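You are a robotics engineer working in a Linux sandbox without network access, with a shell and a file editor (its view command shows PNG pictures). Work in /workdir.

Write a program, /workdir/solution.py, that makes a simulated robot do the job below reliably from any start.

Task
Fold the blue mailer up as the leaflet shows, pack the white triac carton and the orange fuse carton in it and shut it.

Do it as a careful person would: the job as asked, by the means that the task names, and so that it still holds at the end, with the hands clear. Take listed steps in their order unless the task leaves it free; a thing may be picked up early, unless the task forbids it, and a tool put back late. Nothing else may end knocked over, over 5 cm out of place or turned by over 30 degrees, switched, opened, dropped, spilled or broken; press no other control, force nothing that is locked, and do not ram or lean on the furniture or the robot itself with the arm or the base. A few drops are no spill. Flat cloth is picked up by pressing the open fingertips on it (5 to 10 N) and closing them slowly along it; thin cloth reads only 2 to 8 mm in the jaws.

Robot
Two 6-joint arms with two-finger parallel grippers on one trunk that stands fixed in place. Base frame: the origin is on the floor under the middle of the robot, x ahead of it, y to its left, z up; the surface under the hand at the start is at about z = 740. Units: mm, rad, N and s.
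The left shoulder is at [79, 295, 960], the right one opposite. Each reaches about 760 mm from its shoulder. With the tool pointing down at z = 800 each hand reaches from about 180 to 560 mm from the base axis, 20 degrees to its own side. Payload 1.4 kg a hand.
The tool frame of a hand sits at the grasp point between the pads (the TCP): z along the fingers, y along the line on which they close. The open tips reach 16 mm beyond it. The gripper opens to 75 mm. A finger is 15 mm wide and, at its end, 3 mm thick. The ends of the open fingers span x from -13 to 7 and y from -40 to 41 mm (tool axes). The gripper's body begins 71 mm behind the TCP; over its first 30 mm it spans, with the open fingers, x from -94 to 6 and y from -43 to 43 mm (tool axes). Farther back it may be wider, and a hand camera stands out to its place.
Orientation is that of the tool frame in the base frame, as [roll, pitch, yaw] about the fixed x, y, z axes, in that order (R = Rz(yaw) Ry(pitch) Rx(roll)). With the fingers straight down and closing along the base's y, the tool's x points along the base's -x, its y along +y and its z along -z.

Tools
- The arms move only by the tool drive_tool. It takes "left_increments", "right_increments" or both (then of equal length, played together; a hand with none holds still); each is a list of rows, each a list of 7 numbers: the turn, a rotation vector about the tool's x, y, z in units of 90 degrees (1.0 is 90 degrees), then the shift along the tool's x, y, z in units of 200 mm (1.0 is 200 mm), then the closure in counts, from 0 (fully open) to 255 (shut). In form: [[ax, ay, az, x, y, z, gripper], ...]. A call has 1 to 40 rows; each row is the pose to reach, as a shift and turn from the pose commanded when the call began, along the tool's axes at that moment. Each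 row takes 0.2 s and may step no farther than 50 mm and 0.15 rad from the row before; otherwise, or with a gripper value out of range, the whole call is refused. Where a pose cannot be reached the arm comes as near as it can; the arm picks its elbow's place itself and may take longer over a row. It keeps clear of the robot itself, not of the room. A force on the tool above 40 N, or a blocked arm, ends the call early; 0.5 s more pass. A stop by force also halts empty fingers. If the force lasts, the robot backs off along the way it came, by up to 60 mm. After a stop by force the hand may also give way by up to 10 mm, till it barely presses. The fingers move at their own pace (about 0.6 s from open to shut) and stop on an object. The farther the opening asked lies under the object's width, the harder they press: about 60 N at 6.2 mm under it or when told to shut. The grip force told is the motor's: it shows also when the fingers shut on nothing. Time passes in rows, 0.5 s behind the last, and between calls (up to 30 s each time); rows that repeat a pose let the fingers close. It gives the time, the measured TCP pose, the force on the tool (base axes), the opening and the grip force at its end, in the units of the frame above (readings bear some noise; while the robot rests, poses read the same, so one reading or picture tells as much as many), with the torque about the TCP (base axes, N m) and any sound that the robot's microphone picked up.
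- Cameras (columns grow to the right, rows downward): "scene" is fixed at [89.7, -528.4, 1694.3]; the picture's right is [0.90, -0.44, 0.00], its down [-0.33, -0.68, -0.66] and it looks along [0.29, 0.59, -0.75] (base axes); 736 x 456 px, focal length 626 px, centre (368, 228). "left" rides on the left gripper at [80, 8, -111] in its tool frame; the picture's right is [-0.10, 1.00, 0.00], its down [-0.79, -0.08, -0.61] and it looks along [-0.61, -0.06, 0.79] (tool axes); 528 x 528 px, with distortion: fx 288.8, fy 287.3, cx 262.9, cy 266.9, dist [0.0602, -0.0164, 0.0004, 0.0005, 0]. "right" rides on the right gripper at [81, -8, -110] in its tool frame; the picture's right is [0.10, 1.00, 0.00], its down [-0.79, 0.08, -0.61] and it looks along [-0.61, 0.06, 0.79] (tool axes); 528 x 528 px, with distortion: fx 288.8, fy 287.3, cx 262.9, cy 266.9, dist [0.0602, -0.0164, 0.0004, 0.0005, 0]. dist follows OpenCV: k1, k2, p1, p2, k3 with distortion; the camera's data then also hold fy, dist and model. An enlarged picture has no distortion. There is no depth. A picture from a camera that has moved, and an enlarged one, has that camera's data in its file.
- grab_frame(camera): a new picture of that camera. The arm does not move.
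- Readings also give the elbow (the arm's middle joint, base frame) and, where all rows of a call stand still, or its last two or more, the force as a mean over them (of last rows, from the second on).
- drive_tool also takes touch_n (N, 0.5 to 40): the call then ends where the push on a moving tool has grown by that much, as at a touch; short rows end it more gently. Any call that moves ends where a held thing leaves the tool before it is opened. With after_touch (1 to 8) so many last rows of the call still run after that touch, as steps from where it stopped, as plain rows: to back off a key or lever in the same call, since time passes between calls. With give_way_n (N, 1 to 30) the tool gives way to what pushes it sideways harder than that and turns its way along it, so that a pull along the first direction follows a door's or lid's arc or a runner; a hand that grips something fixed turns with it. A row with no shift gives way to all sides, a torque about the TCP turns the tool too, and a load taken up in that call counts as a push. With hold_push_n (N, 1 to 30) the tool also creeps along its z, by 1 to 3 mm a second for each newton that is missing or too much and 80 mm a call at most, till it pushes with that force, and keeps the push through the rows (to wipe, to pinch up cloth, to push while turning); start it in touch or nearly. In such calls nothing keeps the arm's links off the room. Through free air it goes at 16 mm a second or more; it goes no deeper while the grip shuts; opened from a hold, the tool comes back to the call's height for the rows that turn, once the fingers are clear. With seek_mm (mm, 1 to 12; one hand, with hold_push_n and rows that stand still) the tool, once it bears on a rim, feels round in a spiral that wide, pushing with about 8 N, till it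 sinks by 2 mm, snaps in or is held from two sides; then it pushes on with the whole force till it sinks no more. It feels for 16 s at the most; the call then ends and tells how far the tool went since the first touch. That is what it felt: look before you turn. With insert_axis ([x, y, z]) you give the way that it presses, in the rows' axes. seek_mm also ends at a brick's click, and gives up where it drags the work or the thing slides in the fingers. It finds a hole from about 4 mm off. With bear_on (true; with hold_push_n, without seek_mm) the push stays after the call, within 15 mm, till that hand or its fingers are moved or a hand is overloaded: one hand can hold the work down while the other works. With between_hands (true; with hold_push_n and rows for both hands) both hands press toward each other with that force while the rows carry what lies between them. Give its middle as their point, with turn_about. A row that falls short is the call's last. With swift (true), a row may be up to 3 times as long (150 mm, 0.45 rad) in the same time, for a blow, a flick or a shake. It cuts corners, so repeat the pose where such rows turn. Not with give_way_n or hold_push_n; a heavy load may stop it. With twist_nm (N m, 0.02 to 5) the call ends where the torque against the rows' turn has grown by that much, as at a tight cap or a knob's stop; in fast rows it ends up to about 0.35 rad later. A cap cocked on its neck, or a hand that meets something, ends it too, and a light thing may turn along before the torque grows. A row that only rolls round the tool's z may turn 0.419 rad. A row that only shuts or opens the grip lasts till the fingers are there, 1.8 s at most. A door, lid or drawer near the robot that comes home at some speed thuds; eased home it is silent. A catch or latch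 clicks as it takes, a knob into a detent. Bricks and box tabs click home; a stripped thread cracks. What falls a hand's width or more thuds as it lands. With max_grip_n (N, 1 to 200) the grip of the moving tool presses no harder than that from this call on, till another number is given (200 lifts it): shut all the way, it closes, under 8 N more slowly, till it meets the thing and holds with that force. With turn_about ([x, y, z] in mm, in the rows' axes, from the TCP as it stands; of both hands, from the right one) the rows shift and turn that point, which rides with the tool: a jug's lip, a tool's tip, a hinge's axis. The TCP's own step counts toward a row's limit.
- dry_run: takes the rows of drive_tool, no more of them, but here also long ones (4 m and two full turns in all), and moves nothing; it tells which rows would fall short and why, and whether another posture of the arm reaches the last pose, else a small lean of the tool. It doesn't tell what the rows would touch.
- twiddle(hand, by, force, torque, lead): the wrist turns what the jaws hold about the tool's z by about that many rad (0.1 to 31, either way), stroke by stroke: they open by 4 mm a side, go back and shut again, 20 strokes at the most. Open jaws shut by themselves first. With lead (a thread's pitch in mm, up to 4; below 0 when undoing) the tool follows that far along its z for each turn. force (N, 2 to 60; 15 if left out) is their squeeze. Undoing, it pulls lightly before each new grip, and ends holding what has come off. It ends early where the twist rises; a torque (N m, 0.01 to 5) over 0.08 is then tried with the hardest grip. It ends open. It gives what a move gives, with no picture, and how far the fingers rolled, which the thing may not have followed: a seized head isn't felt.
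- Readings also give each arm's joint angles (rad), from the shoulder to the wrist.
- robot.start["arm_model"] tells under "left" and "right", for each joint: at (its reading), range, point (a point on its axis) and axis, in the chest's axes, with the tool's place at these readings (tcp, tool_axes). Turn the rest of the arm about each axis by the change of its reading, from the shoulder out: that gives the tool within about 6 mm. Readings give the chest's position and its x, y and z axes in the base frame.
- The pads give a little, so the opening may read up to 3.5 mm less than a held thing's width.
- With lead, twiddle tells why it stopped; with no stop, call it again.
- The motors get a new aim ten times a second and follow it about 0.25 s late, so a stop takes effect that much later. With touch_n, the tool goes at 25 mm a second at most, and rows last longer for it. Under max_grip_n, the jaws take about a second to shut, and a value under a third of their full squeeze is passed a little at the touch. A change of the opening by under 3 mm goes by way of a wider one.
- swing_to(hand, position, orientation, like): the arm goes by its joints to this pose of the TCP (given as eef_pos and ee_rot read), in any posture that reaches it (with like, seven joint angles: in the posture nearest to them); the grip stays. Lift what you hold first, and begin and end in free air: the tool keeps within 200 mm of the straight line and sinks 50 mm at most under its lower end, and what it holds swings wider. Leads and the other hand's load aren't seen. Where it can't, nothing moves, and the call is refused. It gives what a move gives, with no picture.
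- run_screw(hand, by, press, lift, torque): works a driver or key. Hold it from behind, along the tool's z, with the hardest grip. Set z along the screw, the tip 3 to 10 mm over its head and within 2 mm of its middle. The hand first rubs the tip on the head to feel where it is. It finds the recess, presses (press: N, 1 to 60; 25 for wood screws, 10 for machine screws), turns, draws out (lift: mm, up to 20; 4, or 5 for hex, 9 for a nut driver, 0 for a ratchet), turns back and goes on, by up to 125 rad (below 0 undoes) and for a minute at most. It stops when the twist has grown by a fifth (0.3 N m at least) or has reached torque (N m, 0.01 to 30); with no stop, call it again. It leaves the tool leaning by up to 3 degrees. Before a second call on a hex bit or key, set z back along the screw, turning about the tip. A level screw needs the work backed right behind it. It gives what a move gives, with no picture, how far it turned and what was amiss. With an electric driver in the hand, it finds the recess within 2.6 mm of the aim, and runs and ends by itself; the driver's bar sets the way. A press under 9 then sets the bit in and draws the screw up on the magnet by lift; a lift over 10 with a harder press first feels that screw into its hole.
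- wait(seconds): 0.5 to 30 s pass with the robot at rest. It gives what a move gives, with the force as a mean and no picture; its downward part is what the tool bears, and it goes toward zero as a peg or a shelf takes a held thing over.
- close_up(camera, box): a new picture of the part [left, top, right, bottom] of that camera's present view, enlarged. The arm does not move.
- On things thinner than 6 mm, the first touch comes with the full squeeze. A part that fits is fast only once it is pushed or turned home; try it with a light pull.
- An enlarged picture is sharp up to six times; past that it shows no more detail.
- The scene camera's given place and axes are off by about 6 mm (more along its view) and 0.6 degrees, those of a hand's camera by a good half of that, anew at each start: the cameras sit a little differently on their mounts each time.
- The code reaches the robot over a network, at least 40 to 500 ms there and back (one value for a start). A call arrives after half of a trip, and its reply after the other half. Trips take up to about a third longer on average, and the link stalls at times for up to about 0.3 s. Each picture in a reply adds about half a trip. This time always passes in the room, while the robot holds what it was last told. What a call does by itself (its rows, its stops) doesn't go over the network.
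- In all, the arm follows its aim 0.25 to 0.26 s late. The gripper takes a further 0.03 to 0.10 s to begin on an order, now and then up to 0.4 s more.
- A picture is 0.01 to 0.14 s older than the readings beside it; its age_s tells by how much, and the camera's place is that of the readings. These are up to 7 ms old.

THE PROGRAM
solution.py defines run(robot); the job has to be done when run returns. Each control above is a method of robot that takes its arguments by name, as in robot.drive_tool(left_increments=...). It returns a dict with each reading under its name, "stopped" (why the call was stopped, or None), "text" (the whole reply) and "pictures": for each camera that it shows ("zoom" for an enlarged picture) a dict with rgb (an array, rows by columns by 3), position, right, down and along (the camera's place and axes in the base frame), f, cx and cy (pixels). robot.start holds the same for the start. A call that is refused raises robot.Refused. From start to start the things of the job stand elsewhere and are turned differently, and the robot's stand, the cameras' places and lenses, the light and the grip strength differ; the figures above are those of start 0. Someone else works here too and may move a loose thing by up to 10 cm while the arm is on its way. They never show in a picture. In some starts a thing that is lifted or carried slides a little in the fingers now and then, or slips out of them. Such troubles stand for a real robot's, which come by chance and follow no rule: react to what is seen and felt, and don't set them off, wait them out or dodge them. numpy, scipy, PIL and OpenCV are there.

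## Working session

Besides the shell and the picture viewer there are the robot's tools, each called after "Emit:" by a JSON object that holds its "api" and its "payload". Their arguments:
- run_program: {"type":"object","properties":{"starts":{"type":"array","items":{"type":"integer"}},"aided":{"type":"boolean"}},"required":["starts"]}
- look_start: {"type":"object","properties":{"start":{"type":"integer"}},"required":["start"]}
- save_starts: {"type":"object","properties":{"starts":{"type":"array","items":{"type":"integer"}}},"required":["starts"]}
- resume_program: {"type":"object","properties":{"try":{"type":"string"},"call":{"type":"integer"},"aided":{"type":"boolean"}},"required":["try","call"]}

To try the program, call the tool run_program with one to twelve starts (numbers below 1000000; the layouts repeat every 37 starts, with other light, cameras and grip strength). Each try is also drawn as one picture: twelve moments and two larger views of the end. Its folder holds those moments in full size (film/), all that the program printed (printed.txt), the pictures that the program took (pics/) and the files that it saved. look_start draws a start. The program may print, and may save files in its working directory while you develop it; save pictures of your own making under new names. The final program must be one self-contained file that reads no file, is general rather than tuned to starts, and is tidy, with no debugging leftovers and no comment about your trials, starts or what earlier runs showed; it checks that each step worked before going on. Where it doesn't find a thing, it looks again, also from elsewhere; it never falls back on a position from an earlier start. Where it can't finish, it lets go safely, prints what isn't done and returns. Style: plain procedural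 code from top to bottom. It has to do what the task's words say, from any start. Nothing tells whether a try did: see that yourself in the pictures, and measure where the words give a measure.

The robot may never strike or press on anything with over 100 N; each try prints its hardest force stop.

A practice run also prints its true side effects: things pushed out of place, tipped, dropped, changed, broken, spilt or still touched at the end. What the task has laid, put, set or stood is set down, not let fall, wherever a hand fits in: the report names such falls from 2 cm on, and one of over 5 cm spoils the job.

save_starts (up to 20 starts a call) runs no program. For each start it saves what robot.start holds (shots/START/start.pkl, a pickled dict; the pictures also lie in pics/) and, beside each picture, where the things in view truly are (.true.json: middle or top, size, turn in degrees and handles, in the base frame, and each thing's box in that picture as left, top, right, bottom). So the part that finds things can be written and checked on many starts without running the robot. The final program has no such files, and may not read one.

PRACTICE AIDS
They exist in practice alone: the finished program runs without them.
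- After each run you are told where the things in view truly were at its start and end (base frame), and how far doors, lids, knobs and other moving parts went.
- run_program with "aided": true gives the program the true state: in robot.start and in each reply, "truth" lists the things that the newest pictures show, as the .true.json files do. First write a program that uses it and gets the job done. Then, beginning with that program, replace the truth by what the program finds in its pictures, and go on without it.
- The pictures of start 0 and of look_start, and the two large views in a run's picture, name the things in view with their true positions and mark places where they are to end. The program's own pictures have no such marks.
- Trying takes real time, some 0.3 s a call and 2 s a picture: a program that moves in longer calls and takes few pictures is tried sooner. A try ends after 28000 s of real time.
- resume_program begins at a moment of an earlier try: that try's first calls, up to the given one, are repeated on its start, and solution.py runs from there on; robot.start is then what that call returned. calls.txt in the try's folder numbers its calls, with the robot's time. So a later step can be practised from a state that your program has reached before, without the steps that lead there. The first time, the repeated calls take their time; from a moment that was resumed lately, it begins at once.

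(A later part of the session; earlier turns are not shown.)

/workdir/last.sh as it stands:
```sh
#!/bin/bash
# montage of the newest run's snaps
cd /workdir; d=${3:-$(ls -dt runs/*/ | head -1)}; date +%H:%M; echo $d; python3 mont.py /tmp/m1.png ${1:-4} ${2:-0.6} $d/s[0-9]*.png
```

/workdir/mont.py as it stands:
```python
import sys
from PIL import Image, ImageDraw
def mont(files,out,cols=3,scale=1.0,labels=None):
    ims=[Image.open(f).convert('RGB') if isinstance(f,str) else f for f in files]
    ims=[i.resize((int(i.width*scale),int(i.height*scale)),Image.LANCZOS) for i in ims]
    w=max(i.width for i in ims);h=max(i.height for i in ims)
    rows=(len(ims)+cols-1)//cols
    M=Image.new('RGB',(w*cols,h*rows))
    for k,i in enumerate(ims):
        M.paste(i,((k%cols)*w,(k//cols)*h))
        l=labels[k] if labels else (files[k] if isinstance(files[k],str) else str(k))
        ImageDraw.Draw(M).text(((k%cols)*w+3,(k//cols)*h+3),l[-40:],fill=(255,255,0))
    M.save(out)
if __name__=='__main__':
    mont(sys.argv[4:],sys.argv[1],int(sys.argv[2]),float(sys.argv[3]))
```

Emit:
{"api": "resume_program", "payload": {"try": "006_start8", "call": 56, "aided": true}}

```text
start 8: the program ran to its end; ended at 136 s after 24 calls; force stops 0; side effects: order box is still touched; picture: runs/010_start8/film.png
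truly, at the start (base frame, mm): blue mailer middle [296.0, 40.0, 741.0], turned -97.0 degrees; white triac carton middle [394.0, -252.0, 749.0], turned -95.0 degrees; blue mailer inside top [300.0, 40.0, 743.0], turned -97.0 degrees; orange fuse carton middle [291.0, -244.0, 749.0], turned 77.0 degrees; blue mailer right inner wall middle [273.0, -150.0, 741.0], turned to 0.0 degrees (shut 90.0, open 0.0); blue mailer right wall top middle [277.0, -117.0, 741.0], turned to 0.0 degrees (shut 90.0, open 0.0); blue mailer right outer wall middle [281.0, -83.0, 741.0], turned to -0.0 degrees (shut 90.0, open 0.0); blue mailer right back ear middle [367.0, -84.0, 741.0], turned to 0.0 degrees (shut 90.0, open 0.0); scorched processor middle [285.0, -325.0, 757.0], turned -90.0 degrees; blue mailer right front ear middle [197.0, -63.0, 741.0], turned to -0.0 degrees (shut 90.0, open 0.0); chip stand middle [285.0, -325.0, 747.0], turned -90.0 degrees; blue mailer left inner wall middle [320.0, 230.0, 741.0], turned to 0.0 degrees (shut 90.0, open 0.0); blue mailer right lid wing middle [455.0, -85.0, 741.0], turned to 0.0 degrees (shut 90.0, open 0.0); red thumb nut middle [453.0, -370.0, 790.0], turned -90.0 degrees; blue mailer left wall top middle [316.0, 197.0, 741.0], turned to 0.0 degrees (shut 90.0, open 0.0); blue mailer back wall middle [383.0, 29.0, 741.0], turned to -0.0 degrees (shut 90.0, open 0.0)
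truly, at the end (base frame, mm): blue mailer middle [297.0, 39.0, 741.0], turned -97.0 degrees; white triac carton middle [394.0, -252.0, 749.0], turned -95.0 degrees; blue mailer inside top [301.0, 39.0, 743.0], turned -97.0 degrees; orange fuse carton middle [291.0, -244.0, 749.0], turned 77.0 degrees; blue mailer right inner wall middle [274.0, -151.0, 742.0], turned to -0.0 degrees (shut 90.0, open 0.0); blue mailer left outer wall middle [313.0, 162.0, 741.0], turned to 0.0 degrees (shut 90.0, open 0.0); blue mailer right wall top middle [278.0, -118.0, 742.0], turned to 0.0 degrees (shut 90.0, open 0.0); blue mailer back wall middle [384.0, 28.0, 741.0], turned to 0.0 degrees (shut 90.0, open 0.0); blue mailer front wall middle [211.0, 50.0, 742.0], turned to 0.0 degrees (shut 90.0, open 0.0); blue mailer left back ear middle [396.0, 143.0, 742.0], turned to 0.0 degrees (shut 90.0, open 0.0); blue mailer right outer wall middle [282.0, -84.0, 742.0], turned to 0.3 degrees (shut 90.0, open 0.0); blue mailer left wall top middle [317.0, 196.0, 742.0], turned to -0.0 degrees (shut 90.0, open 0.0); blue mailer left front ear middle [226.0, 164.0, 742.0], turned to 0.0 degrees (shut 90.0, open 0.0); blue mailer right back ear middle [368.0, -85.0, 742.0], turned to 0.0 degrees (shut 90.0, open 0.0); blue mailer left inner wall middle [321.0, 229.0, 742.0], turned to -0.0 degrees (shut 90.0, open 0.0); blue mailer right front ear middle [198.0, -64.0, 742.0], turned to -0.0 degrees (shut 90.0, open 0.0)
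truly, parts that move: blue mailer right inner wall turns from 90 (shut) to 0 (open) degrees: 0 at the start, 0 to 0 on the way, -0 at the end; blue mailer right wall top turns from 90 (shut) to 0 (open) degrees: 0 at the start, 0 to 0 on the way, 0 at the end; blue mailer right outer wall turns from 90 (shut) to 0 (open) degrees: -0 at the start, -0 to 0.3 on the way, 0.3 at the end; blue mailer right back ear turns from 90 (shut) to 0 (open) degrees: 0 at the start, 0 to 0 on the way, 0 at the end; blue mailer right front ear turns from 90 (shut) to 0 (open) degrees: -0 at the start, -0 to -0 on the way, -0 at the end; blue mailer left inner wall turns from 90 (shut) to 0 (open) degrees: 0 at the start, 0 to 0 on the way, -0 at the end; blue mailer right lid wing turns from 90 (shut) to 0 (open) degrees: 0 at the start, 0 to 0 on the way, 0 at the end; blue mailer left wall top turns from 90 (shut) to 0 (open) degrees: 0 at the start, 0 to 0 on the way, -0 at the end
hold #2  l tip [-41.5   6.3   4.6] off [-1.5 -3.7  9.6] F [-4.  -4.8  7.7] gap 0.0 
above #4  r tip [228.1   9.4  13.5] off [ 0.1  1.4 -1.5] F [1.8 0.3 2.5] gap 0.0 
z6 #5  r tip [227.6   7.8   5. ] off [-0.4 -0.2 -1. ] F [-0.3  0.4  2.4] gap 0.0 
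z2 #6  r tip [227.9   7.2   2.7] off [-0.1 -0.8  0.7] F [1.4 0.1 3.8] gap 0.0 
z-1 #7  r tip [227.8   7.5   2.4] off [-0.2 -0.5  3.4] F [ 2.1 -0.2  6.7] gap 0.0 
z-3 #8  r tip [227.7   7.8   2.2] off [-0.3 -0.2  5.2] F [ 2.8 -0.7  8.7] gap 0.0 
  hsnap down 
x224 #10  r tip [226.7   7.7   2.4] off [ 2.7 -0.3  4.4] F [ 4.7 -0.4  3.3] gap 0.0 
x221 #11  r tip [223.1   8.8   2.5] off [2.1 0.8 4.5] F [3.  1.2 2.1] gap 0.0 
x218 #12  r tip [222.1   9.2   2.2] off [4.1 1.2 4.2] F [4.  1.3 3. ] gap 0.0 
x215 #13  r tip [221.6   9.1   2.2] off [6.6 1.1 4.2] F [ 7.4 -0.7  4.6] gap 0.0 
x212 #14  r tip [221.3   9.    2.1] off [9.3 1.  4.1] F [ 8.1 -1.3  6. ] gap 0.0 
  hsnap pushed 
a2 #16  r tip [220.9   8.2   3.1] off [ 7.7  0.2 -1.1] F [ 2.8  1.7 -1.8] gap 0.0 
  hsnap a2 
a5 #18  r tip [215.4   9.5  10.4] off [ 2.6  1.5 -0.1] F [ 0.4  0.9 -2.5] gap 0.0 
  hsnap a5 
a10 #20  r tip [211.3  11.   21.2] off [-0.2  3.   0.4] F [ 0.3  0.5 -3.3] gap 0.0 
  hsnap a10 
a20 #22  r tip [206.7   8.6  40. ] off [ 0.6  0.6 -1. ] F [ 1.   1.4 -3.9] gap 0.0 
  hsnap a20 
a30 #24  r tip [198.    8.3  60.2] off [0.8 0.3 0.2] F [ 1.5 -0.5 -2.6] gap 0.0 
  hsnap a30 
SAVED lift time 135.2
```

```bash
cd /workdir; ./last.sh 4 0.7; head -8 $(ls -dt runs/*/ | head -1)/printed.txt
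```

```text
16:30
runs/010_start8/
hold #2  l tip [-41.5   6.3   4.6] off [-1.5 -3.7  9.6] F [-4.  -4.8  7.7] gap 0.0 
above #4  r tip [228.1   9.4  13.5] off [ 0.1  1.4 -1.5] F [1.8 0.3 2.5] gap 0.0 
z6 #5  r tip [227.6   7.8   5. ] off [-0.4 -0.2 -1. ] F [-0.3  0.4  2.4] gap 0.0 
z2 #6  r tip [227.9   7.2   2.7] off [-0.1 -0.8  0.7] F [1.4 0.1 3.8] gap 0.0 
z-1 #7  r tip [227.8   7.5   2.4] off [-0.2 -0.5  3.4] F [ 2.1 -0.2  6.7] gap 0.0 
z-3 #8  r tip [227.7   7.8   2.2] off [-0.3 -0.2  5.2] F [ 2.8 -0.7  8.7] gap 0.0 
  hsnap down 
x224 #10  r tip [226.7   7.7   2.4] off [ 2.7 -0.3  4.4] F [ 4.7 -0.4  3.3] gap 0.0 
```

View /tmp/m1.png

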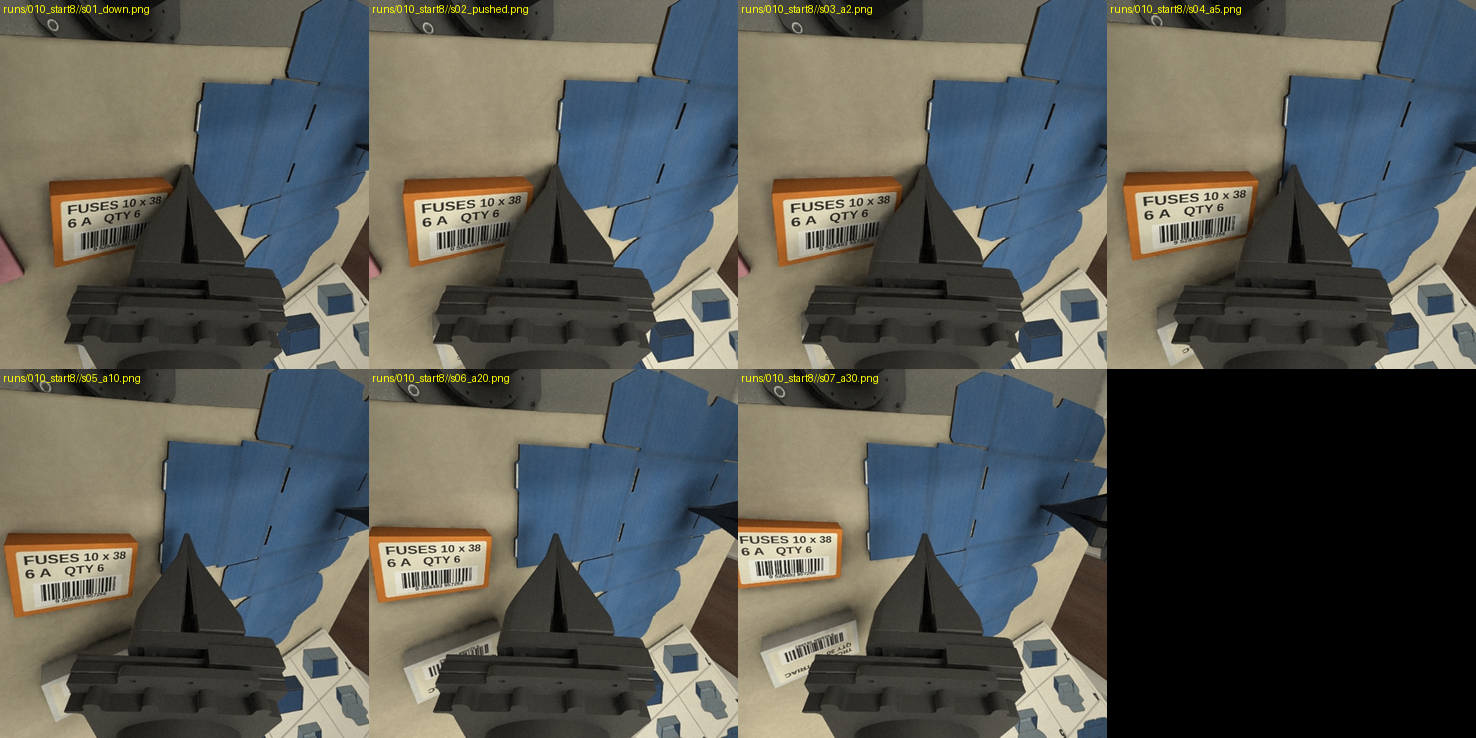

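```bash
cd /workdir; ls; ls runs; cat build.sh last.sh; cat dev/geo.py
```

```text
build.sh
dev
last.sh
mont.py
pics
runs
shots
solution.py
start0
002_start0
003_start0
004_start0
004_start1
004_start8
005_start8
006_start8
007_start8
008_start8
009_start8
010_start8
#!/bin/bash
cd /workdir; cat dev/geo.py dev/vis.py dev/mot.py dev/dbg.py dev/cal0.py dev/exp.py > solution.py; python3 -c "import solution"
#!/bin/bash
# montage of the newest run's snaps
cd /workdir; d=${3:-$(ls -dt runs/*/ | head -1)}; date +%H:%M; echo $d; python3 mont.py /tmp/m1.png ${1:-4} ${2:-0.6} $d/s[0-9]*.png
import numpy as np
import cv2
from scipy.spatial.transform import Rotation as Rot
from scipy.optimize import least_squares

HANDS = ("left", "right")
TABLE = 740.0


def frame(p=(0, 0, 0), R=None):
    T = np.eye(4)
    T[:3, 3] = p
    if R is not None:
        T[:3, :3] = R
    return T


def turn(axis, deg):
    return cv2.Rodrigues(np.asarray(axis, float) * np.radians(deg))[0]


def rx(deg):
    return turn((1, 0, 0), deg)


def ry(deg):
    return turn((0, 1, 0), deg)


def rz(deg):
    return turn((0, 0, 1), deg)


def about(point, axis, deg):
    R = turn(axis, deg)
    return frame(np.asarray(point, float) - R @ point, R)


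def inv(T):
    return frame(-T[:3, :3].T @ T[:3, 3], T[:3, :3].T)


def at(T, P):
    return np.asarray(P, float) @ T[:3, :3].T + T[:3, 3]


def unit(v):
    v = np.asarray(v, float)
    return v / np.linalg.norm(v, axis=-1, keepdims=True)


def rotvec(R):
    return Rot.from_matrix(R).as_rotvec()


def twist(v):
    return frame(v[:3], cv2.Rodrigues(np.asarray(v[3:6], float))[0])


DOWN = np.diag([-1.0, 1.0, -1.0])

# ---------------------------------------------------------------- arms
# Joints: base yaw, shoulder, elbow, wrist pitch, wrist yaw, roll; each zero with the upper arm
# upright, the forearm level and the fingers straight down.
SIDE = {"left": 1.0, "right": -1.0}
Q_LOW = np.array([-2.5, -1.53, -1.53, -3.10, -1.53, -2.05])
Q_HIGH = np.array([2.5, 2.05, 1.48, -0.036, 1.53, 2.05])
JOINT_POINT = np.array([[0, 0, 0], [20, 0, 0], [20, 0, 264], [265, 0, 324], [265, 0, 250], [265, 0, 250.0]])
JOINT_AXIS = np.array([[0, 0, 1], [0, 1, 0], [0, 1, 0], [0, 1, 0], [1, 0, 0], [0, 0, 1.0]])
TOOL_ZERO = frame((221, 0, 83.7), DOWN)


def arm_frames(hand, q):
    T = frame((60, 300 * SIDE[hand], 960))
    out = []
    for p, a, angle in zip(JOINT_POINT, JOINT_AXIS, q):
        T = T @ about(p, a, np.degrees(angle))
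        out.append(T)
    return out


def forward(hand, q):
    return arm_frames(hand, q)[-1] @ TOOL_ZERO


def joints_for(hand, T):
    """Joint angles for a tool pose, and the least margin (rad) to their limits; negative if out of reach."""
    w = at(T, (-44, 0, -166.3)) - (60, 300 * SIDE[hand], 960)
    yaw = np.arctan2(w[1], w[0])
    R = rz(-np.degrees(yaw)) @ T[:3, :3] @ DOWN
    up = R[:, 2]
    pitch, lean = np.arctan2(up[0], up[2]), -np.arcsin(np.clip(up[1], -1, 1))
    rest = (ry(np.degrees(pitch)) @ rx(np.degrees(lean))).T @ R
    r, z = np.hypot(w[0], w[1]) + 74 * np.sin(pitch) - 20, w[2] + 74 * np.cos(pitch)
    fore, d = np.hypot(245, 60), np.hypot(r, z)
    bend = np.arccos(np.clip((d * d - 264 ** 2 - fore ** 2) / (2 * 264 * fore), -1, 1))
    shoulder = np.arctan2(r, z) - np.arctan2(fore * np.sin(bend), 264 + fore * np.cos(bend))
    elbow = bend - np.arctan2(245, 60)
    q = np.array([yaw, shoulder, elbow, pitch - shoulder - elbow, lean, np.arctan2(rest[1, 0], rest[0, 0])])
    return q, min(np.min(q - Q_LOW), np.min(Q_HIGH - q), (264 + fore - 4 - d) / 100)


def read_pose(reply, hand):
    return frame(reply[hand + "_eef_pos"], Rot.from_euler("xyz", reply[hand + "_ee_rot"]).as_matrix())


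def to_robot_joints(hand, q):
    s = SIDE[hand]
    return [-s * q[0], q[1], 0.0, q[2] + np.pi / 2, q[3] + np.pi / 2, s * q[4] + np.pi / 2, s * q[5]]


# ---------------------------------------------------------------- the mailer
# Mailer frame: origin on the table under the middle of the floor panel, x to the right, y toward the lid.
CARD = 2.9


def mirrored(half):
    return half + [(-x, y) for x, y in half[::-1]]


def make_panels():
    """name: (parent, point on the hinge, hinge axis, outline), all as the blank lies flat."""
    panels = {
        "floor": (None, None, None, mirrored([(93.3, -56.5), (93.3, 56.5)])),
        "front": ("floor", (0, -56.5), (-1, 0, 0), mirrored(
            [(0, -106.8), (5.5, -108.2), (9.5, -112.2), (11, -117.6), (90.2, -117.6), (90.2, -56.5)])[:-1]),
        "back": ("floor", (0, 56.5), (1, 0, 0), mirrored([(90.2, 56.5), (90.2, 118.4)])),
        "lid": ("back", (0, 118.4), (1, 0, 0), mirrored([(82.3, 118.4), (82.3, 228.4)])),
        "flap": ("lid", (0, 228.4), (1, 0, 0), mirrored(
            [(77.6, 228.4), (77.6, 260), (76.2, 269), (71, 276.3), (63.5, 281.2), (54.5, 283)])),
    }
    for s, side in ((-1, "left"), (1, "right")):
        ear = [(90, 59.7), (138, 59.7), (142.6, 64.1), (142.6, 99.6), (117.4, 113.6), (90, 116)]
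        for name, parent, x, outline in (
            ("front ear", "front", 90, [(x, -y) for x, y in ear[::-1]]),
            ("back ear", "back", 90, ear),
            ("outer", "floor", 93.3, [(93.3, -57.7), (154.6, -57.7), (154.6, 57.7), (93.3, 57.7)]),
            ("top", side + " outer", 154.2, [(154.6, -53.9), (161.2, -53.7), (161.2, 53.7), (154.6, 53.9)]),
            ("inner", side + " top", 161.2, [(161.2, -53.7), (220.2, -50.7), (220.2, -40.6), (223.4, -38.8),
                                             (223.4, -20.8), (220.2, -19), (220.2, 19), (223.4, 20.8),
                                             (223.4, 38.8), (220.2, 40.6), (220.2, 50.7), (161.2, 53.7)]),
            ("wing", "lid", 81.6, [(82.3, 120.4), (90.5, 122.1), (99.2, 125.8), (108, 132.3), (116.7, 141),
                                   (125.5, 152.5), (134.2, 167), (134.2, 202.7), (82.3, 220.7)]),
        ):
            panels[side + " " + name] = (parent, (s * x, 0), (0, -s, 0), [(s * x, y) for x, y in outline[::s]])
    return panels


PANELS = make_panels()
SLOTS = [[(s * 84.7, t * 18), (s * 89.2, t * 18), (s * 89.2, t * 41.7), (s * 84.7, t * 41.7)]
         for s in (-1, 1) for t in (-1, 1)]


def panel_frames(angles):
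    """Where each panel is, as the motion from its flat place, for the given fold angles (degrees)."""
    frames = {"floor": np.eye(4)}
    for name, (parent, point, axis, _) in PANELS.items():
        if parent:
            frames[name] = frames[parent] @ about(np.array([*point, CARD / 2]), axis, angles.get(name, 0.0))
    return frames


def camera_pose(pic):
    U, _, V = np.linalg.svd(np.array([pic["right"], pic["down"], pic["along"]], float).T)
    return frame(pic["position"], U @ V)


def project(pic, P):
    """Pixels of points given in the camera's own frame."""
    z = np.maximum(P[..., 2], 1.0)
    x, y = P[..., 0] / z, P[..., 1] / z
    if "dist" in pic:
        k1, k2, p1, p2, _ = pic["dist"]
        r2 = np.minimum(x * x + y * y, 3.0)
        k = 1 + r2 * (k1 + k2 * r2)
        x, y = x * k + 2 * p1 * x * y + p2 * (r2 + 2 * x * x), y * k + 2 * p2 * x * y + p1 * (r2 + 2 * y * y)
    return np.stack([pic["f"] * x + pic["cx"], pic.get("fy", pic["f"]) * y + pic["cy"]], -1)
```

```bash
cd /workdir; cat dev/mot.py dev/cal0.py dev/dbg.py dev/exp.py
```

```text
# ---------------------------------------------------------------- true and read poses of the hands
# An arm's errors: shift (mm) and tilt of its foot, six joint offsets, then shift and turn of its camera.
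ERROR_MEAN = np.array([0, 0, 0, 0, -0.8, 0, 0, 0, 0, 0, 0, 0, 0, 0, 0, 0, 0.0])
ERROR_SPREAD = np.array([7, 2, 2, 0.4, 0.7, 1.0, 0.6, 0.5, 2, 1.5, 2, 3, 3, 3, 0.35, 0.35, 0.35])
LINK_WEIGHTS = ((1, (20, 0, 132), 15.0), (2, (150, 0, 324), 10.0), (3, (265, 0, 290), 5.0), (5, (265, 0, 190), 9.0))
SAG = np.array([0, 0.04, 0.04, 0.28, 0.1, 0])
SLACK = np.array([0, 0.02, 0, 0.15, 0.12, 0])
WIND_UP = np.radians([0.13, 0.03, 0.01, 0.02, 0.05, 0.04])
STICTION = np.radians([0.28, 0.68, 0.52, 0.4, 0.41, 0.4])
TIP = np.array([1.5, 0, 16.0])

state = {}


def droop(hand, q):
    """How far each joint bends under the arm's weight (rad)."""
    frames = arm_frames(hand, q)
    torque = np.zeros(6)
    for i in range(1, 5):
        p, a = at(frames[i], JOINT_POINT[i]), frames[i][:3, :3] @ JOINT_AXIS[i]
        for link, centre, weight in LINK_WEIGHTS:
            if link >= i:
                d = at(frames[link], centre) - p
                torque[i] += weight * (a[1] * d[0] - a[0] * d[1]) / 1000
    return np.radians(SAG * torque + SLACK * np.tanh(torque / 0.1))


def foot_error(hand, e):
    foot = np.array([60, 300 * SIDE[hand], 960.0])
    return frame(foot + e[:3], rx(e[3]) @ ry(e[4])) @ frame(-foot)


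def bent_pose(hand, q, e):
    return foot_error(hand, e) @ forward(hand, q + np.radians(e[5:11]))


def true_mount(hand, e):
    return frame(e[11:14]) @ state["mount"][hand] @ twist(np.r_[0, 0, 0, np.radians(e[14:17])])


def bent_joints(hand):
    q = joints_for(hand, read_pose(state["reply"], hand))[0]
    return q + droop(hand, q) - WIND_UP * state["way"][hand]


def true_pose(hand):
    return bent_pose(hand, bent_joints(hand), state["error"][hand])


def motor_joints(hand, T):
    """The joint readings at which the tool truly has the pose T, and their margin to the limits."""
    e = state["error"][hand]
    q, margin = joints_for(hand, inv(foot_error(hand, e)) @ T)
    q = q - np.radians(e[5:11]) - droop(hand, q)
    return q, min(margin, np.min(q - Q_LOW), np.min(Q_HIGH - q))


# ---------------------------------------------------------------- moving
def between(A, B, t):
    """The pose part of the way from A to B, with the fingertips on a straight line."""
    R = A[:3, :3] @ cv2.Rodrigues(t * rotvec(A[:3, :3].T @ B[:3, :3]))[0]
    return frame((1 - t) * at(A, TIP) + t * at(B, TIP) - R @ TIP, R)


def spread(start, poses, step, turn_step):
    rows = []
    for T in poses:
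        n = max(np.linalg.norm(at(T, TIP) - at(start, TIP)) / step,
                np.linalg.norm(rotvec(start[:3, :3].T @ T[:3, :3])) / turn_step, 0.5)
        n = int(np.ceil(n))
        rows += [between(start, T, (k + 1) / n) for k in range(n)]
        start = T
    return rows


def counts(gap):
    return float(np.clip(255 * (1 - gap / 75), 0, 255))


def send(aims, **options):
    """Plays lists of commanded poses, one list for each hand that moves."""
    length = max(len(poses) for poses in aims.values())
    for first in range(0, length, 40):
        call = {}
        for hand, poses in aims.items():
            poses = (poses + poses[-1:] * length)[first:min(first + 40, length)]
            back = inv(state["command"][hand])
            call[hand + "_increments"] = [
                [*(rotvec((back @ T)[:3, :3]) / (np.pi / 2)).tolist(), *((back @ T)[:3, 3] / 200).tolist(),
                 counts(state["gap"][hand])] for T in poses]
            state["command"][hand] = poses[-1]
        reply = state["reply"] = state["robot"].drive_tool(**call, **options)
        note(reply, aims)
        if reply["stopped"] or "short by" in reply["text"]:
            for hand in aims:
                state["command"][hand] = read_pose(reply, hand)
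                state["aim"][hand] = true_pose(hand)
            return False
    return True


def move(speed=150, dwell=1, **paths):
    """Takes the hands through true poses (one or a list for each) at about `speed` mm/s."""
    aims = {}
    for hand, poses in paths.items():
        poses = poses if isinstance(poses, list) else [poses]
        rows = spread(state["aim"][hand], poses, speed * 0.2, min(0.12, speed * 0.0016))
        last, way, aims[hand] = motor_joints(hand, state["aim"][hand])[0], state["way"][hand], []
        for T in rows + rows[-1:] * dwell:
            q = motor_joints(hand, T)[0]
            way = np.clip(way + (q - last) / np.radians(0.12), -1, 1)
            aims[hand].append(forward(hand, q + way * (STICTION + WIND_UP)))
            last = q
        state["aim"][hand], state["way"][hand] = rows[-1], way
    return send(aims)


def swing(hand, T):
    """Takes a hand through free air by its joints."""
    q = motor_joints(hand, T)[0]
    goal = forward(hand, q)
    before = joints_for(hand, read_pose(state["reply"], hand))[0]
    state["reply"] = state["robot"].swing_to(
        hand=hand, position=goal[:3, 3].tolist(), orientation=Rot.from_matrix(goal[:3, :3]).as_euler("xyz").tolist(),
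        like=[float(a) for a in to_robot_joints(hand, q)])
    state["command"][hand], state["aim"][hand], state["way"][hand] = goal, T, np.sign(q - before)


def grip(hand, gap, rows=4, **options):
    state["gap"][hand] = gap
    return send({hand: [state["command"][hand]] * rows}, **options)


def pose(tip, down, edge):
    """Tool pose in the base frame from the fingertips' place, the way the fingers point and the way their
    straight edge faces, all in the mailer's frame."""
    z = unit(down)
    x = unit(np.asarray(edge, float) - z * np.dot(edge, z))
    R = np.array([x, np.cross(z, x), z]).T
    return state["mailer"] @ frame(np.asarray(tip, float) - R @ TIP, R)


def begin(robot):
    start = robot.start
    state.update(robot=robot, reply=start, views=[], epoch=0)
    state["mount"] = {h: inv(read_pose(start, h)) @ camera_pose(start["pictures"][h]) for h in HANDS}
    state["error"] = {h: ERROR_MEAN.copy() for h in HANDS}
    state["command"] = {h: read_pose(start, h) for h in HANDS}
    state["way"] = {h: np.zeros(6) for h in HANDS}
    state["gap"] = {h: 75.0 for h in HANDS}
    state["aim"] = {h: true_pose(h) for h in HANDS}
    state["finger fit"] = {}


def picture(camera):
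    return state["robot"].grab_frame(camera=camera)["pictures"][camera]


def true_camera(hand):
    return true_pose(hand) @ true_mount(hand, state["error"][hand])


def planar(v):
    return frame((v[0], v[1], TABLE), rz(v[2]))


def planar_values(T):
    return np.array([T[0, 3], T[1, 3], np.degrees(np.arctan2(T[1, 0], T[0, 0]))])


def solve_errors():
    """Fits both arms' errors and the blank's place to all the views of the blank so far."""
    views, n = state["views"], len(ERROR_MEAN)

    def misses(v):
        errors, out = {"left": v[:n], "right": v[n:2 * n]}, []
        for hand, q, seen, weight in views:
            D = inv(bent_pose(hand, q, errors[hand]) @ true_mount(hand, errors[hand])) @ planar(v[2 * n:]) @ inv(seen)
            out.append(weight @ np.r_[D[:3, 3], rotvec(D[:3, :3])])
        for hand in HANDS:
            out.append((errors[hand] - ERROR_MEAN) / ERROR_SPREAD)
            if hand in state["finger fit"]:
                out.append((errors[hand][11:14] - state["finger fit"][hand]) / 0.25)
        return np.concatenate(out)

    fit = least_squares(misses, np.r_[state["error"]["left"], state["error"]["right"], planar_values(state["mailer"])],
                        loss="soft_l1", f_scale=2, max_nfev=12)
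    motors = {h: motor_joints(h, state["aim"][h])[0] for h in HANDS}
    state["error"], state["mailer"] = {"left": fit.x[:n], "right": fit.x[n:2 * n]}, planar(fit.x[2 * n:])
    state["aim"] = {h: bent_pose(h, q + droop(h, q), state["error"][h]) for h, q in motors.items()}
    return np.linalg.norm(fit.fun[:6 * len(views)].reshape(-1, 6), axis=1)


def view_blank(hand):
    pic = picture(hand)
    seen, information, count, share = fit_blank(pic, inv(true_camera(hand)) @ state["mailer"])
    if count > 80 and share > 0.75:
        spread_of_view = np.linalg.inv(information) * 0.3 ** 2 + np.diag([0.35] * 3 + [0.0015] * 3) ** 2
        state["views"].append((hand, bent_joints(hand), seen, np.linalg.cholesky(np.linalg.inv(spread_of_view)).T))
    return pic
def rest_pose(hand):
    return frame((230,430*SIDE[hand],930),DOWN)
def path_margin(hand,A,B):
    return min(motor_joints(hand,between(A,B,t))[1] for t in np.linspace(0.1,1,10))
def calibrate():
    rng=np.random.default_rng(1)
    for h in HANDS:
        n=0;pics=[]
        while n<9:
            M=state['mailer']
            p=at(M,[rng.uniform(-200,200),rng.uniform(-120,120),rng.uniform(70,150)])
            tilt=rng.normal(0,25,2)
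            T=frame(p,rx(tilt[0])@ry(tilt[1])@rz(rng.uniform(-110,110))@DOWN)
            if np.hypot(*tilt)>50: continue
            C=T@state['mount'][h]
            look=at(C,unit([0,-.35,1]))-C[:3,3]
            if look[2]>-0.4: continue
            hit=at(inv(M),C[:3,3]+look*(740-C[2,3])/look[2])
            if abs(hit[0])>130 or abs(hit[1]-30)>110 or p[0]<230 or at(T,(-44,0,-166))[0]<260: continue
            if path_margin(h,state['aim'][h],T)<0.08: continue
            move(**{h:T}); show('cal',h); pics.append(view_blank(h)); n+=1
            if n in (1,3): solve_errors()
        sh,q=fit_mount(pics[0],state['mount'][h],np.percentile([p['rgb'].max(-1) for p in pics],80,axis=0))
        state['finger fit'][h]=sh
        print(h,sh,q,solve_errors())
        move(**{h:frame((0,0,60))@state['aim'][h]})
        swing(h,rest_pose(h))
    print(state['error'],planar_values(state['mailer']))
import pickle, time, os
from PIL import Image
np.set_printoptions(precision=1,suppress=True,linewidth=180)
LOG=[]
def note(reply,aims):
    t=reply['text']
    ex=[l for l in t.split('\n') if not l.startswith(('time_s','left_','right_','chest','left joints','right joints'))]
    if ex or reply['stopped']: print('   NOTE',reply['stopped'],ex)
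def truth(n,r=None):
    return next((t for t in (r or state['reply']).get('truth',[]) if t['name']==n),None)
TRU={}
def angles(r):
    return ' '.join('%s=%d'%(t['name'][12:].replace('left ','L').replace('right ','R').replace(' wall',''),t['now']) for t in r.get('truth',[]) if 'now' in t and 'mailer' in t['name'] and abs(t['now'])>0.5)
def show(tag,*hands):
    s='%s #%d '%(tag,state['robot']._n) if hasattr(state['robot'],'_n') else tag
    for h in hands:
        Mi=inv(state['mailer']);T=true_pose(h);tip=at(Mi@T,TIP);aim=at(Mi@state['aim'][h],TIP)
        s+=' %s tip %s off %s F %s gap %.1f'%(h[0],tip,tip-aim,Mi[:3,:3]@state['reply'][h+'_ft_force'],state['reply'][h+'_finger_gap'])
    print(s,angles(state['reply']))
NS=[0]
def snap(tag,P=(0,0,30),half=170):
    p=state.setdefault('scene0',None) or state['robot'].start['pictures']['scene']
    c=at(inv(camera_pose(p))@state['mailer'],P); uv=project(p,c); w=half*p['f']/c[2]
    r=state['robot'].close_up(camera='scene',box=[int(uv[0]-w*1.6),int(uv[1]-w),int(uv[0]+w*1.6),int(uv[1]+w)])
    NS[0]+=1
    im=np.clip(r['pictures']['zoom']['rgb']*state.get('gain',1.4),0,255).astype(np.uint8)
    Image.fromarray(im).save('s%02d_%s.png'%(NS[0],tag.replace(' ','_')))
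    t=truth('blue mailer',r)
    print('  snap',tag,angles(r),t and (t['centre'],t['yaw'],t['tilt']))
    return r
def hsnap(h,tag):
    r=state['robot'].grab_frame(camera=h);NS[0]+=1
    Image.fromarray(r['pictures'][h]['rgb']).save('s%02d_%s.png'%(NS[0],tag.replace(' ','_')));print('  hsnap',tag,angles(r))
    return r
def save(tag):
    pickle.dump({k:v for k,v in state.items() if k!='robot'},open('state_%s.pkl'%tag,'wb'));print('SAVED',tag,'time',state['reply']['time_s'])
def load(robot,path):
    state.update(pickle.load(open('/workdir/runs/'+path,'rb')));state['robot']=robot
def run(robot):
    load(robot,'006_start8/state_hold.pkl')
    move(speed=30,left=pose((-40,10,-5),(0.35,0.1,-1),(-1,0,0)));show('hold','left')
    grip('right',0)
    d=(-.5,-.2,-.866);e=(0,-1,0);y=8
    move(right=[pose((228,y,100),d,e),pose((228,y,15),d,e)]);show('above','right')
    for z in (6,2,-1,-3):
        move(speed=30,right=pose((228,y,z),d,e));show('z%d'%z,'right')
    hsnap('right','down')
    for x in (224,221,218,215,212):
        move(speed=20,right=pose((x,y,-2),d,e));show('x%d'%x,'right')
    hsnap('right','pushed')
    for a in (2,5,10,20,30):
        move(speed=30,right=pose((93.3+120*np.cos(np.radians(a)),y,120*np.sin(np.radians(a))),d,e));show('a%d'%a,'right')
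        hsnap('right','a%d'%a)
    save('lift')
```

```bash
cd /workdir; cat dev/vis.py; ls dev; ls start0 start0/pics
```

```text
# ---------------------------------------------------------------- seeing the flat blank and the fingers
def sample(image, uv):
    return cv2.remap(image, uv[..., 0].astype(np.float32), uv[..., 1].astype(np.float32), cv2.INTER_LINEAR,
                     borderMode=cv2.BORDER_CONSTANT, borderValue=(np.nan,) * 4)


def along_edges(corners, step, closed=True):
    """Evenly spread points on a polyline, with the direction of the line at each."""
    corners = np.array(corners, float)
    points, ways = [], []
    for a, b in list(zip(corners, np.roll(corners, -1, 0)))[:None if closed else -1]:
        n = int(np.linalg.norm(b - a) / step + 0.3)
        points += [a + (b - a) * (k + 0.5) / n for k in range(n)]
        ways += [unit(b - a)] * n if n else []
    return np.array(points), np.array(ways)


def blank_raster(scale):
    """The flat blank as a mask, and the function that gives the mask's pixels for points of the blank."""
    def pixels(P):
        return np.round((np.array(P)[..., :2] + (250, 170)) * scale).astype(np.int32)

    mask = np.zeros((int(500 * scale),) * 2, np.uint8)
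    for panel in PANELS.values():
        cv2.fillPoly(mask, [pixels(panel[3])], 1)
    for slot in SLOTS:
        cv2.fillPoly(mask, [pixels(slot)], 0)
    return mask, pixels


def blank_outline():
    """Points on the top of the flat blank's free edges, with their outward normals."""
    mask, pixels = blank_raster(4)
    points, normals = [], []
    for outline in [panel[3] for panel in PANELS.values()] + SLOTS:
        for p, way in zip(*along_edges(outline, 4.5)):
            for n in (np.array([way[1], -way[0]]), np.array([-way[1], way[0]])):
                u, v = pixels([p + n * d for d in (-1.2, 1.2, 2.5, 3.6)]).T
                if mask[v[0], u[0]] and not mask[v[1:], u[1:]].any():
                    points.append([*p, CARD])
                    normals.append([*n, 0])
    return np.array(points), np.array(normals)


BLANK_POINTS, BLANK_NORMALS = blank_outline()


def edge_lines(pic, seen, points, ways, outward):
    """Pixels of edge points and the picture's normals there, on the side that `outward` points to."""
    uv = project(pic, at(seen, points))
    t = project(pic, at(seen, points + 0.5 * ways)) - uv
    n = unit(np.stack([t[:, 1], -t[:, 0]], -1) + 1e-9)
    out = project(pic, at(seen, points + 0.5 * outward)) - uv
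    return uv, n * np.where(np.sum(n * out, -1) < 0, -1, 1)[:, None]


def best_offsets(score, offsets):
    """Place and height of each row's peak."""
    score = np.nan_to_num(score)
    rows, i = np.arange(len(score)), np.clip(score.argmax(1), 1, score.shape[1] - 2)
    a, b, c = score[rows, i - 1], score[rows, i], score[rows, i + 1]
    return offsets[i] + (offsets[1] - offsets[0]) * np.clip(0.5 * (a - c) / np.minimum(a - 2 * b + c, -1e-6), -1, 1), b


def fit_blank(pic, seen, reaches=(40, 30, 20, 12, 8, 5, 4, 3)):
    """Refines the flat blank's pose in the camera's frame. Gives it with its information matrix,
    the number of edge points that fit and their share of those found."""
    rgb = cv2.GaussianBlur(pic["rgb"].astype(np.float32), (0, 0), 0.6)
    for reach in reaches:
        uv, n = edge_lines(pic, seen, BLANK_POINTS, np.cross([0, 0, 1], BLANK_NORMALS), BLANK_NORMALS)
        s = np.arange(-reach - 3, reach + 3.1, 0.5)
        c = sample(rgb, uv[:, None] + n[:, None] * s[:, None])
        excess, light = c[..., 2] - c[..., 0], c.max(-1)
        blue = excess / (c[..., 2] + c[..., 0] + 20)
        score = ((excess[:, 5:-7] - excess[:, 7:-5]) * (blue[:, :-12] > 0.12) * (blue[:, 12:] < 0.1)
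                 * (light[:, 12:] > 0.6 * light[:, :-12]) * np.exp(-(s[6:-6] / reach) ** 2 / 2))
        offset, height = best_offsets(score, s[6:-6])
        ok = (height > 5) & (at(seen, BLANK_POINTS)[:, 2] > 20)
        if ok.sum() < 30:
            return seen, np.zeros((6, 6)), 0, 0.0
        goal = (uv + n * offset[:, None])[ok]

        def miss(v):
            return np.sum((project(pic, at(twist(v) @ seen, BLANK_POINTS[ok])) - goal) * n[ok], -1)

        fit = least_squares(lambda v: np.r_[miss(v), v[:3] * reach / 300], np.zeros(6), loss="cauchy",
                            f_scale=max(0.5, reach / 8), x_scale=[1, 1, 1, 0.005, 0.005, 0.005])
        seen = twist(fit.x) @ seen
    good = np.abs(fit.fun[:-3]) < 1
    return seen, fit.jac.T @ fit.jac, int(good.sum()), float(good.mean())


def fit_mount(pic, mount, image):
    """The hand camera's true place in the tool frame, from the outline of the open fingers in `image`."""
    points, ways, outward = [], [], []
    for s in (-1, 1):
        for line, out in (([(7, 23.3, -52), (7, 7.0, -13), (7, 1.8, 16)], (0, 1, 0)),
                          ([(7, 1.8, 15.8), (7, 0.8, 15.8)], (0, 0, 1)),
                          ([(7, 0.8, 16), (-4, 0, 16), (-20, 0.4, -1), (-43, 2.2, -25)], (0, -1, 0))):
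            p, way = along_edges((np.array(line) + (0, 37.5, 0)) * (1, s, 1), 0.6 if out[2] else 2.5, False)
            points, ways, outward = points + [p], ways + [way], outward + [np.tile(np.array(out) * (1, s, 1), (len(p), 1))]
    points, ways, outward = np.vstack(points), np.vstack(ways), np.vstack(outward)
    image = cv2.GaussianBlur(np.minimum(image, np.percentile(image[150:260], 30)).astype(np.float32), (0, 0), 0.7)
    shift = np.zeros(3)
    for reach in (20, 14, 8, 4, 3):
        uv, n = edge_lines(pic, inv(frame(shift) @ mount), points, ways, outward)
        s = np.arange(-reach - 1, reach + 1.1, 0.5)
        c = sample(image, uv[:, None] + n[:, None] * s[:, None])
        offset, height = best_offsets(c[:, 4:] - c[:, :-4], s[2:-2])
        ok = height > 0.4 * np.median(height)
        goal = (uv + n * offset[:, None])[ok]
        fit = least_squares(
            lambda v: np.sum((project(pic, at(inv(frame(v) @ mount), points[ok])) - goal) * n[ok], -1),
            shift, loss="cauchy", f_scale=max(0.5, reach / 8))
        shift = fit.x
    return shift, float(np.mean(np.abs(fit.fun) < 1))
base0.py
cal.pkl
cal0.py
cal2.pkl
dbg.py
exp.py
fing.pkl
flat.py
geo.py
kin0.py
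mot.py
mv0.py
rect.py
t1.py
t10.py
t11.py
t2.py
t3.py
t4.py
t5.py
t6.py
t7.py
t8.py
t9.py
vis.py
start0:
pics

start0/pics:
000_left.json
000_left.png
000_right.json
000_right.png
000_scene.json
000_scene.png
```

View /workdir/start0/pics/000_scene.png

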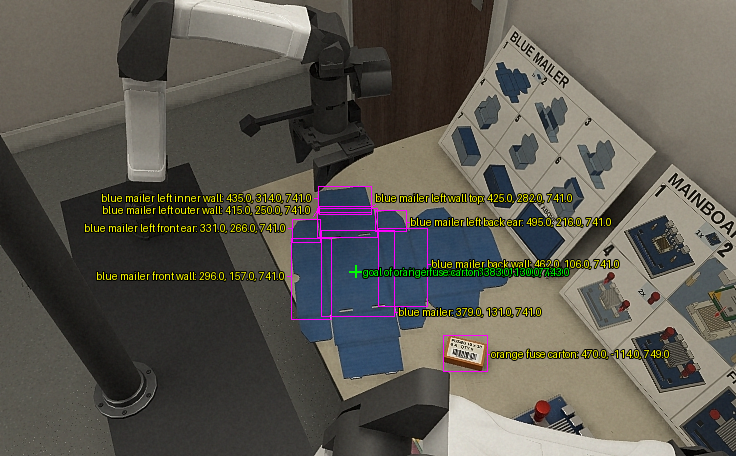

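```bash
cd /workdir; ls pics runs/010_start8; cat runs/010_start8/printed.txt; ./last.sh 4 0.6
```

```text
pics:

runs/010_start8:
calls.txt
film
film.png
pics
printed.txt
s01_down.png
s02_pushed.png
s03_a2.png
s04_a5.png
s05_a10.png
s06_a20.png
s07_a30.png
solution.py
state_lift.pkl
hold #2  l tip [-41.5   6.3   4.6] off [-1.5 -3.7  9.6] F [-4.  -4.8  7.7] gap 0.0 
above #4  r tip [228.1   9.4  13.5] off [ 0.1  1.4 -1.5] F [1.8 0.3 2.5] gap 0.0 
z6 #5  r tip [227.6   7.8   5. ] off [-0.4 -0.2 -1. ] F [-0.3  0.4  2.4] gap 0.0 
z2 #6  r tip [227.9   7.2   2.7] off [-0.1 -0.8  0.7] F [1.4 0.1 3.8] gap 0.0 
z-1 #7  r tip [227.8   7.5   2.4] off [-0.2 -0.5  3.4] F [ 2.1 -0.2  6.7] gap 0.0 
z-3 #8  r tip [227.7   7.8   2.2] off [-0.3 -0.2  5.2] F [ 2.8 -0.7  8.7] gap 0.0 
  hsnap down 
x224 #10  r tip [226.7   7.7   2.4] off [ 2.7 -0.3  4.4] F [ 4.7 -0.4  3.3] gap 0.0 
x221 #11  r tip [223.1   8.8   2.5] off [2.1 0.8 4.5] F [3.  1.2 2.1] gap 0.0 
x218 #12  r tip [222.1   9.2   2.2] off [4.1 1.2 4.2] F [4.  1.3 3. ] gap 0.0 
x215 #13  r tip [221.6   9.1   2.2] off [6.6 1.1 4.2] F [ 7.4 -0.7  4.6] gap 0.0 
x212 #14  r tip [221.3   9.    2.1] off [9.3 1.  4.1] F [ 8.1 -1.3  6. ] gap 0.0 
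  hsnap pushed 
a2 #16  r tip [220.9   8.2   3.1] off [ 7.7  0.2 -1.1] F [ 2.8  1.7 -1.8] gap 0.0 
  hsnap a2 
a5 #18  r tip [215.4   9.5  10.4] off [ 2.6  1.5 -0.1] F [ 0.4  0.9 -2.5] gap 0.0 
  hsnap a5 
a10 #20  r tip [211.3  11.   21.2] off [-0.2  3.   0.4] F [ 0.3  0.5 -3.3] gap 0.0 
  hsnap a10 
a20 #22  r tip [206.7   8.6  40. ] off [ 0.6  0.6 -1. ] F [ 1.   1.4 -3.9] gap 0.0 
  hsnap a20 
a30 #24  r tip [198.    8.3  60.2] off [0.8 0.3 0.2] F [ 1.5 -0.5 -2.6] gap 0.0 
  hsnap a30 
SAVED lift time 135.2
16:31
runs/010_start8/
```

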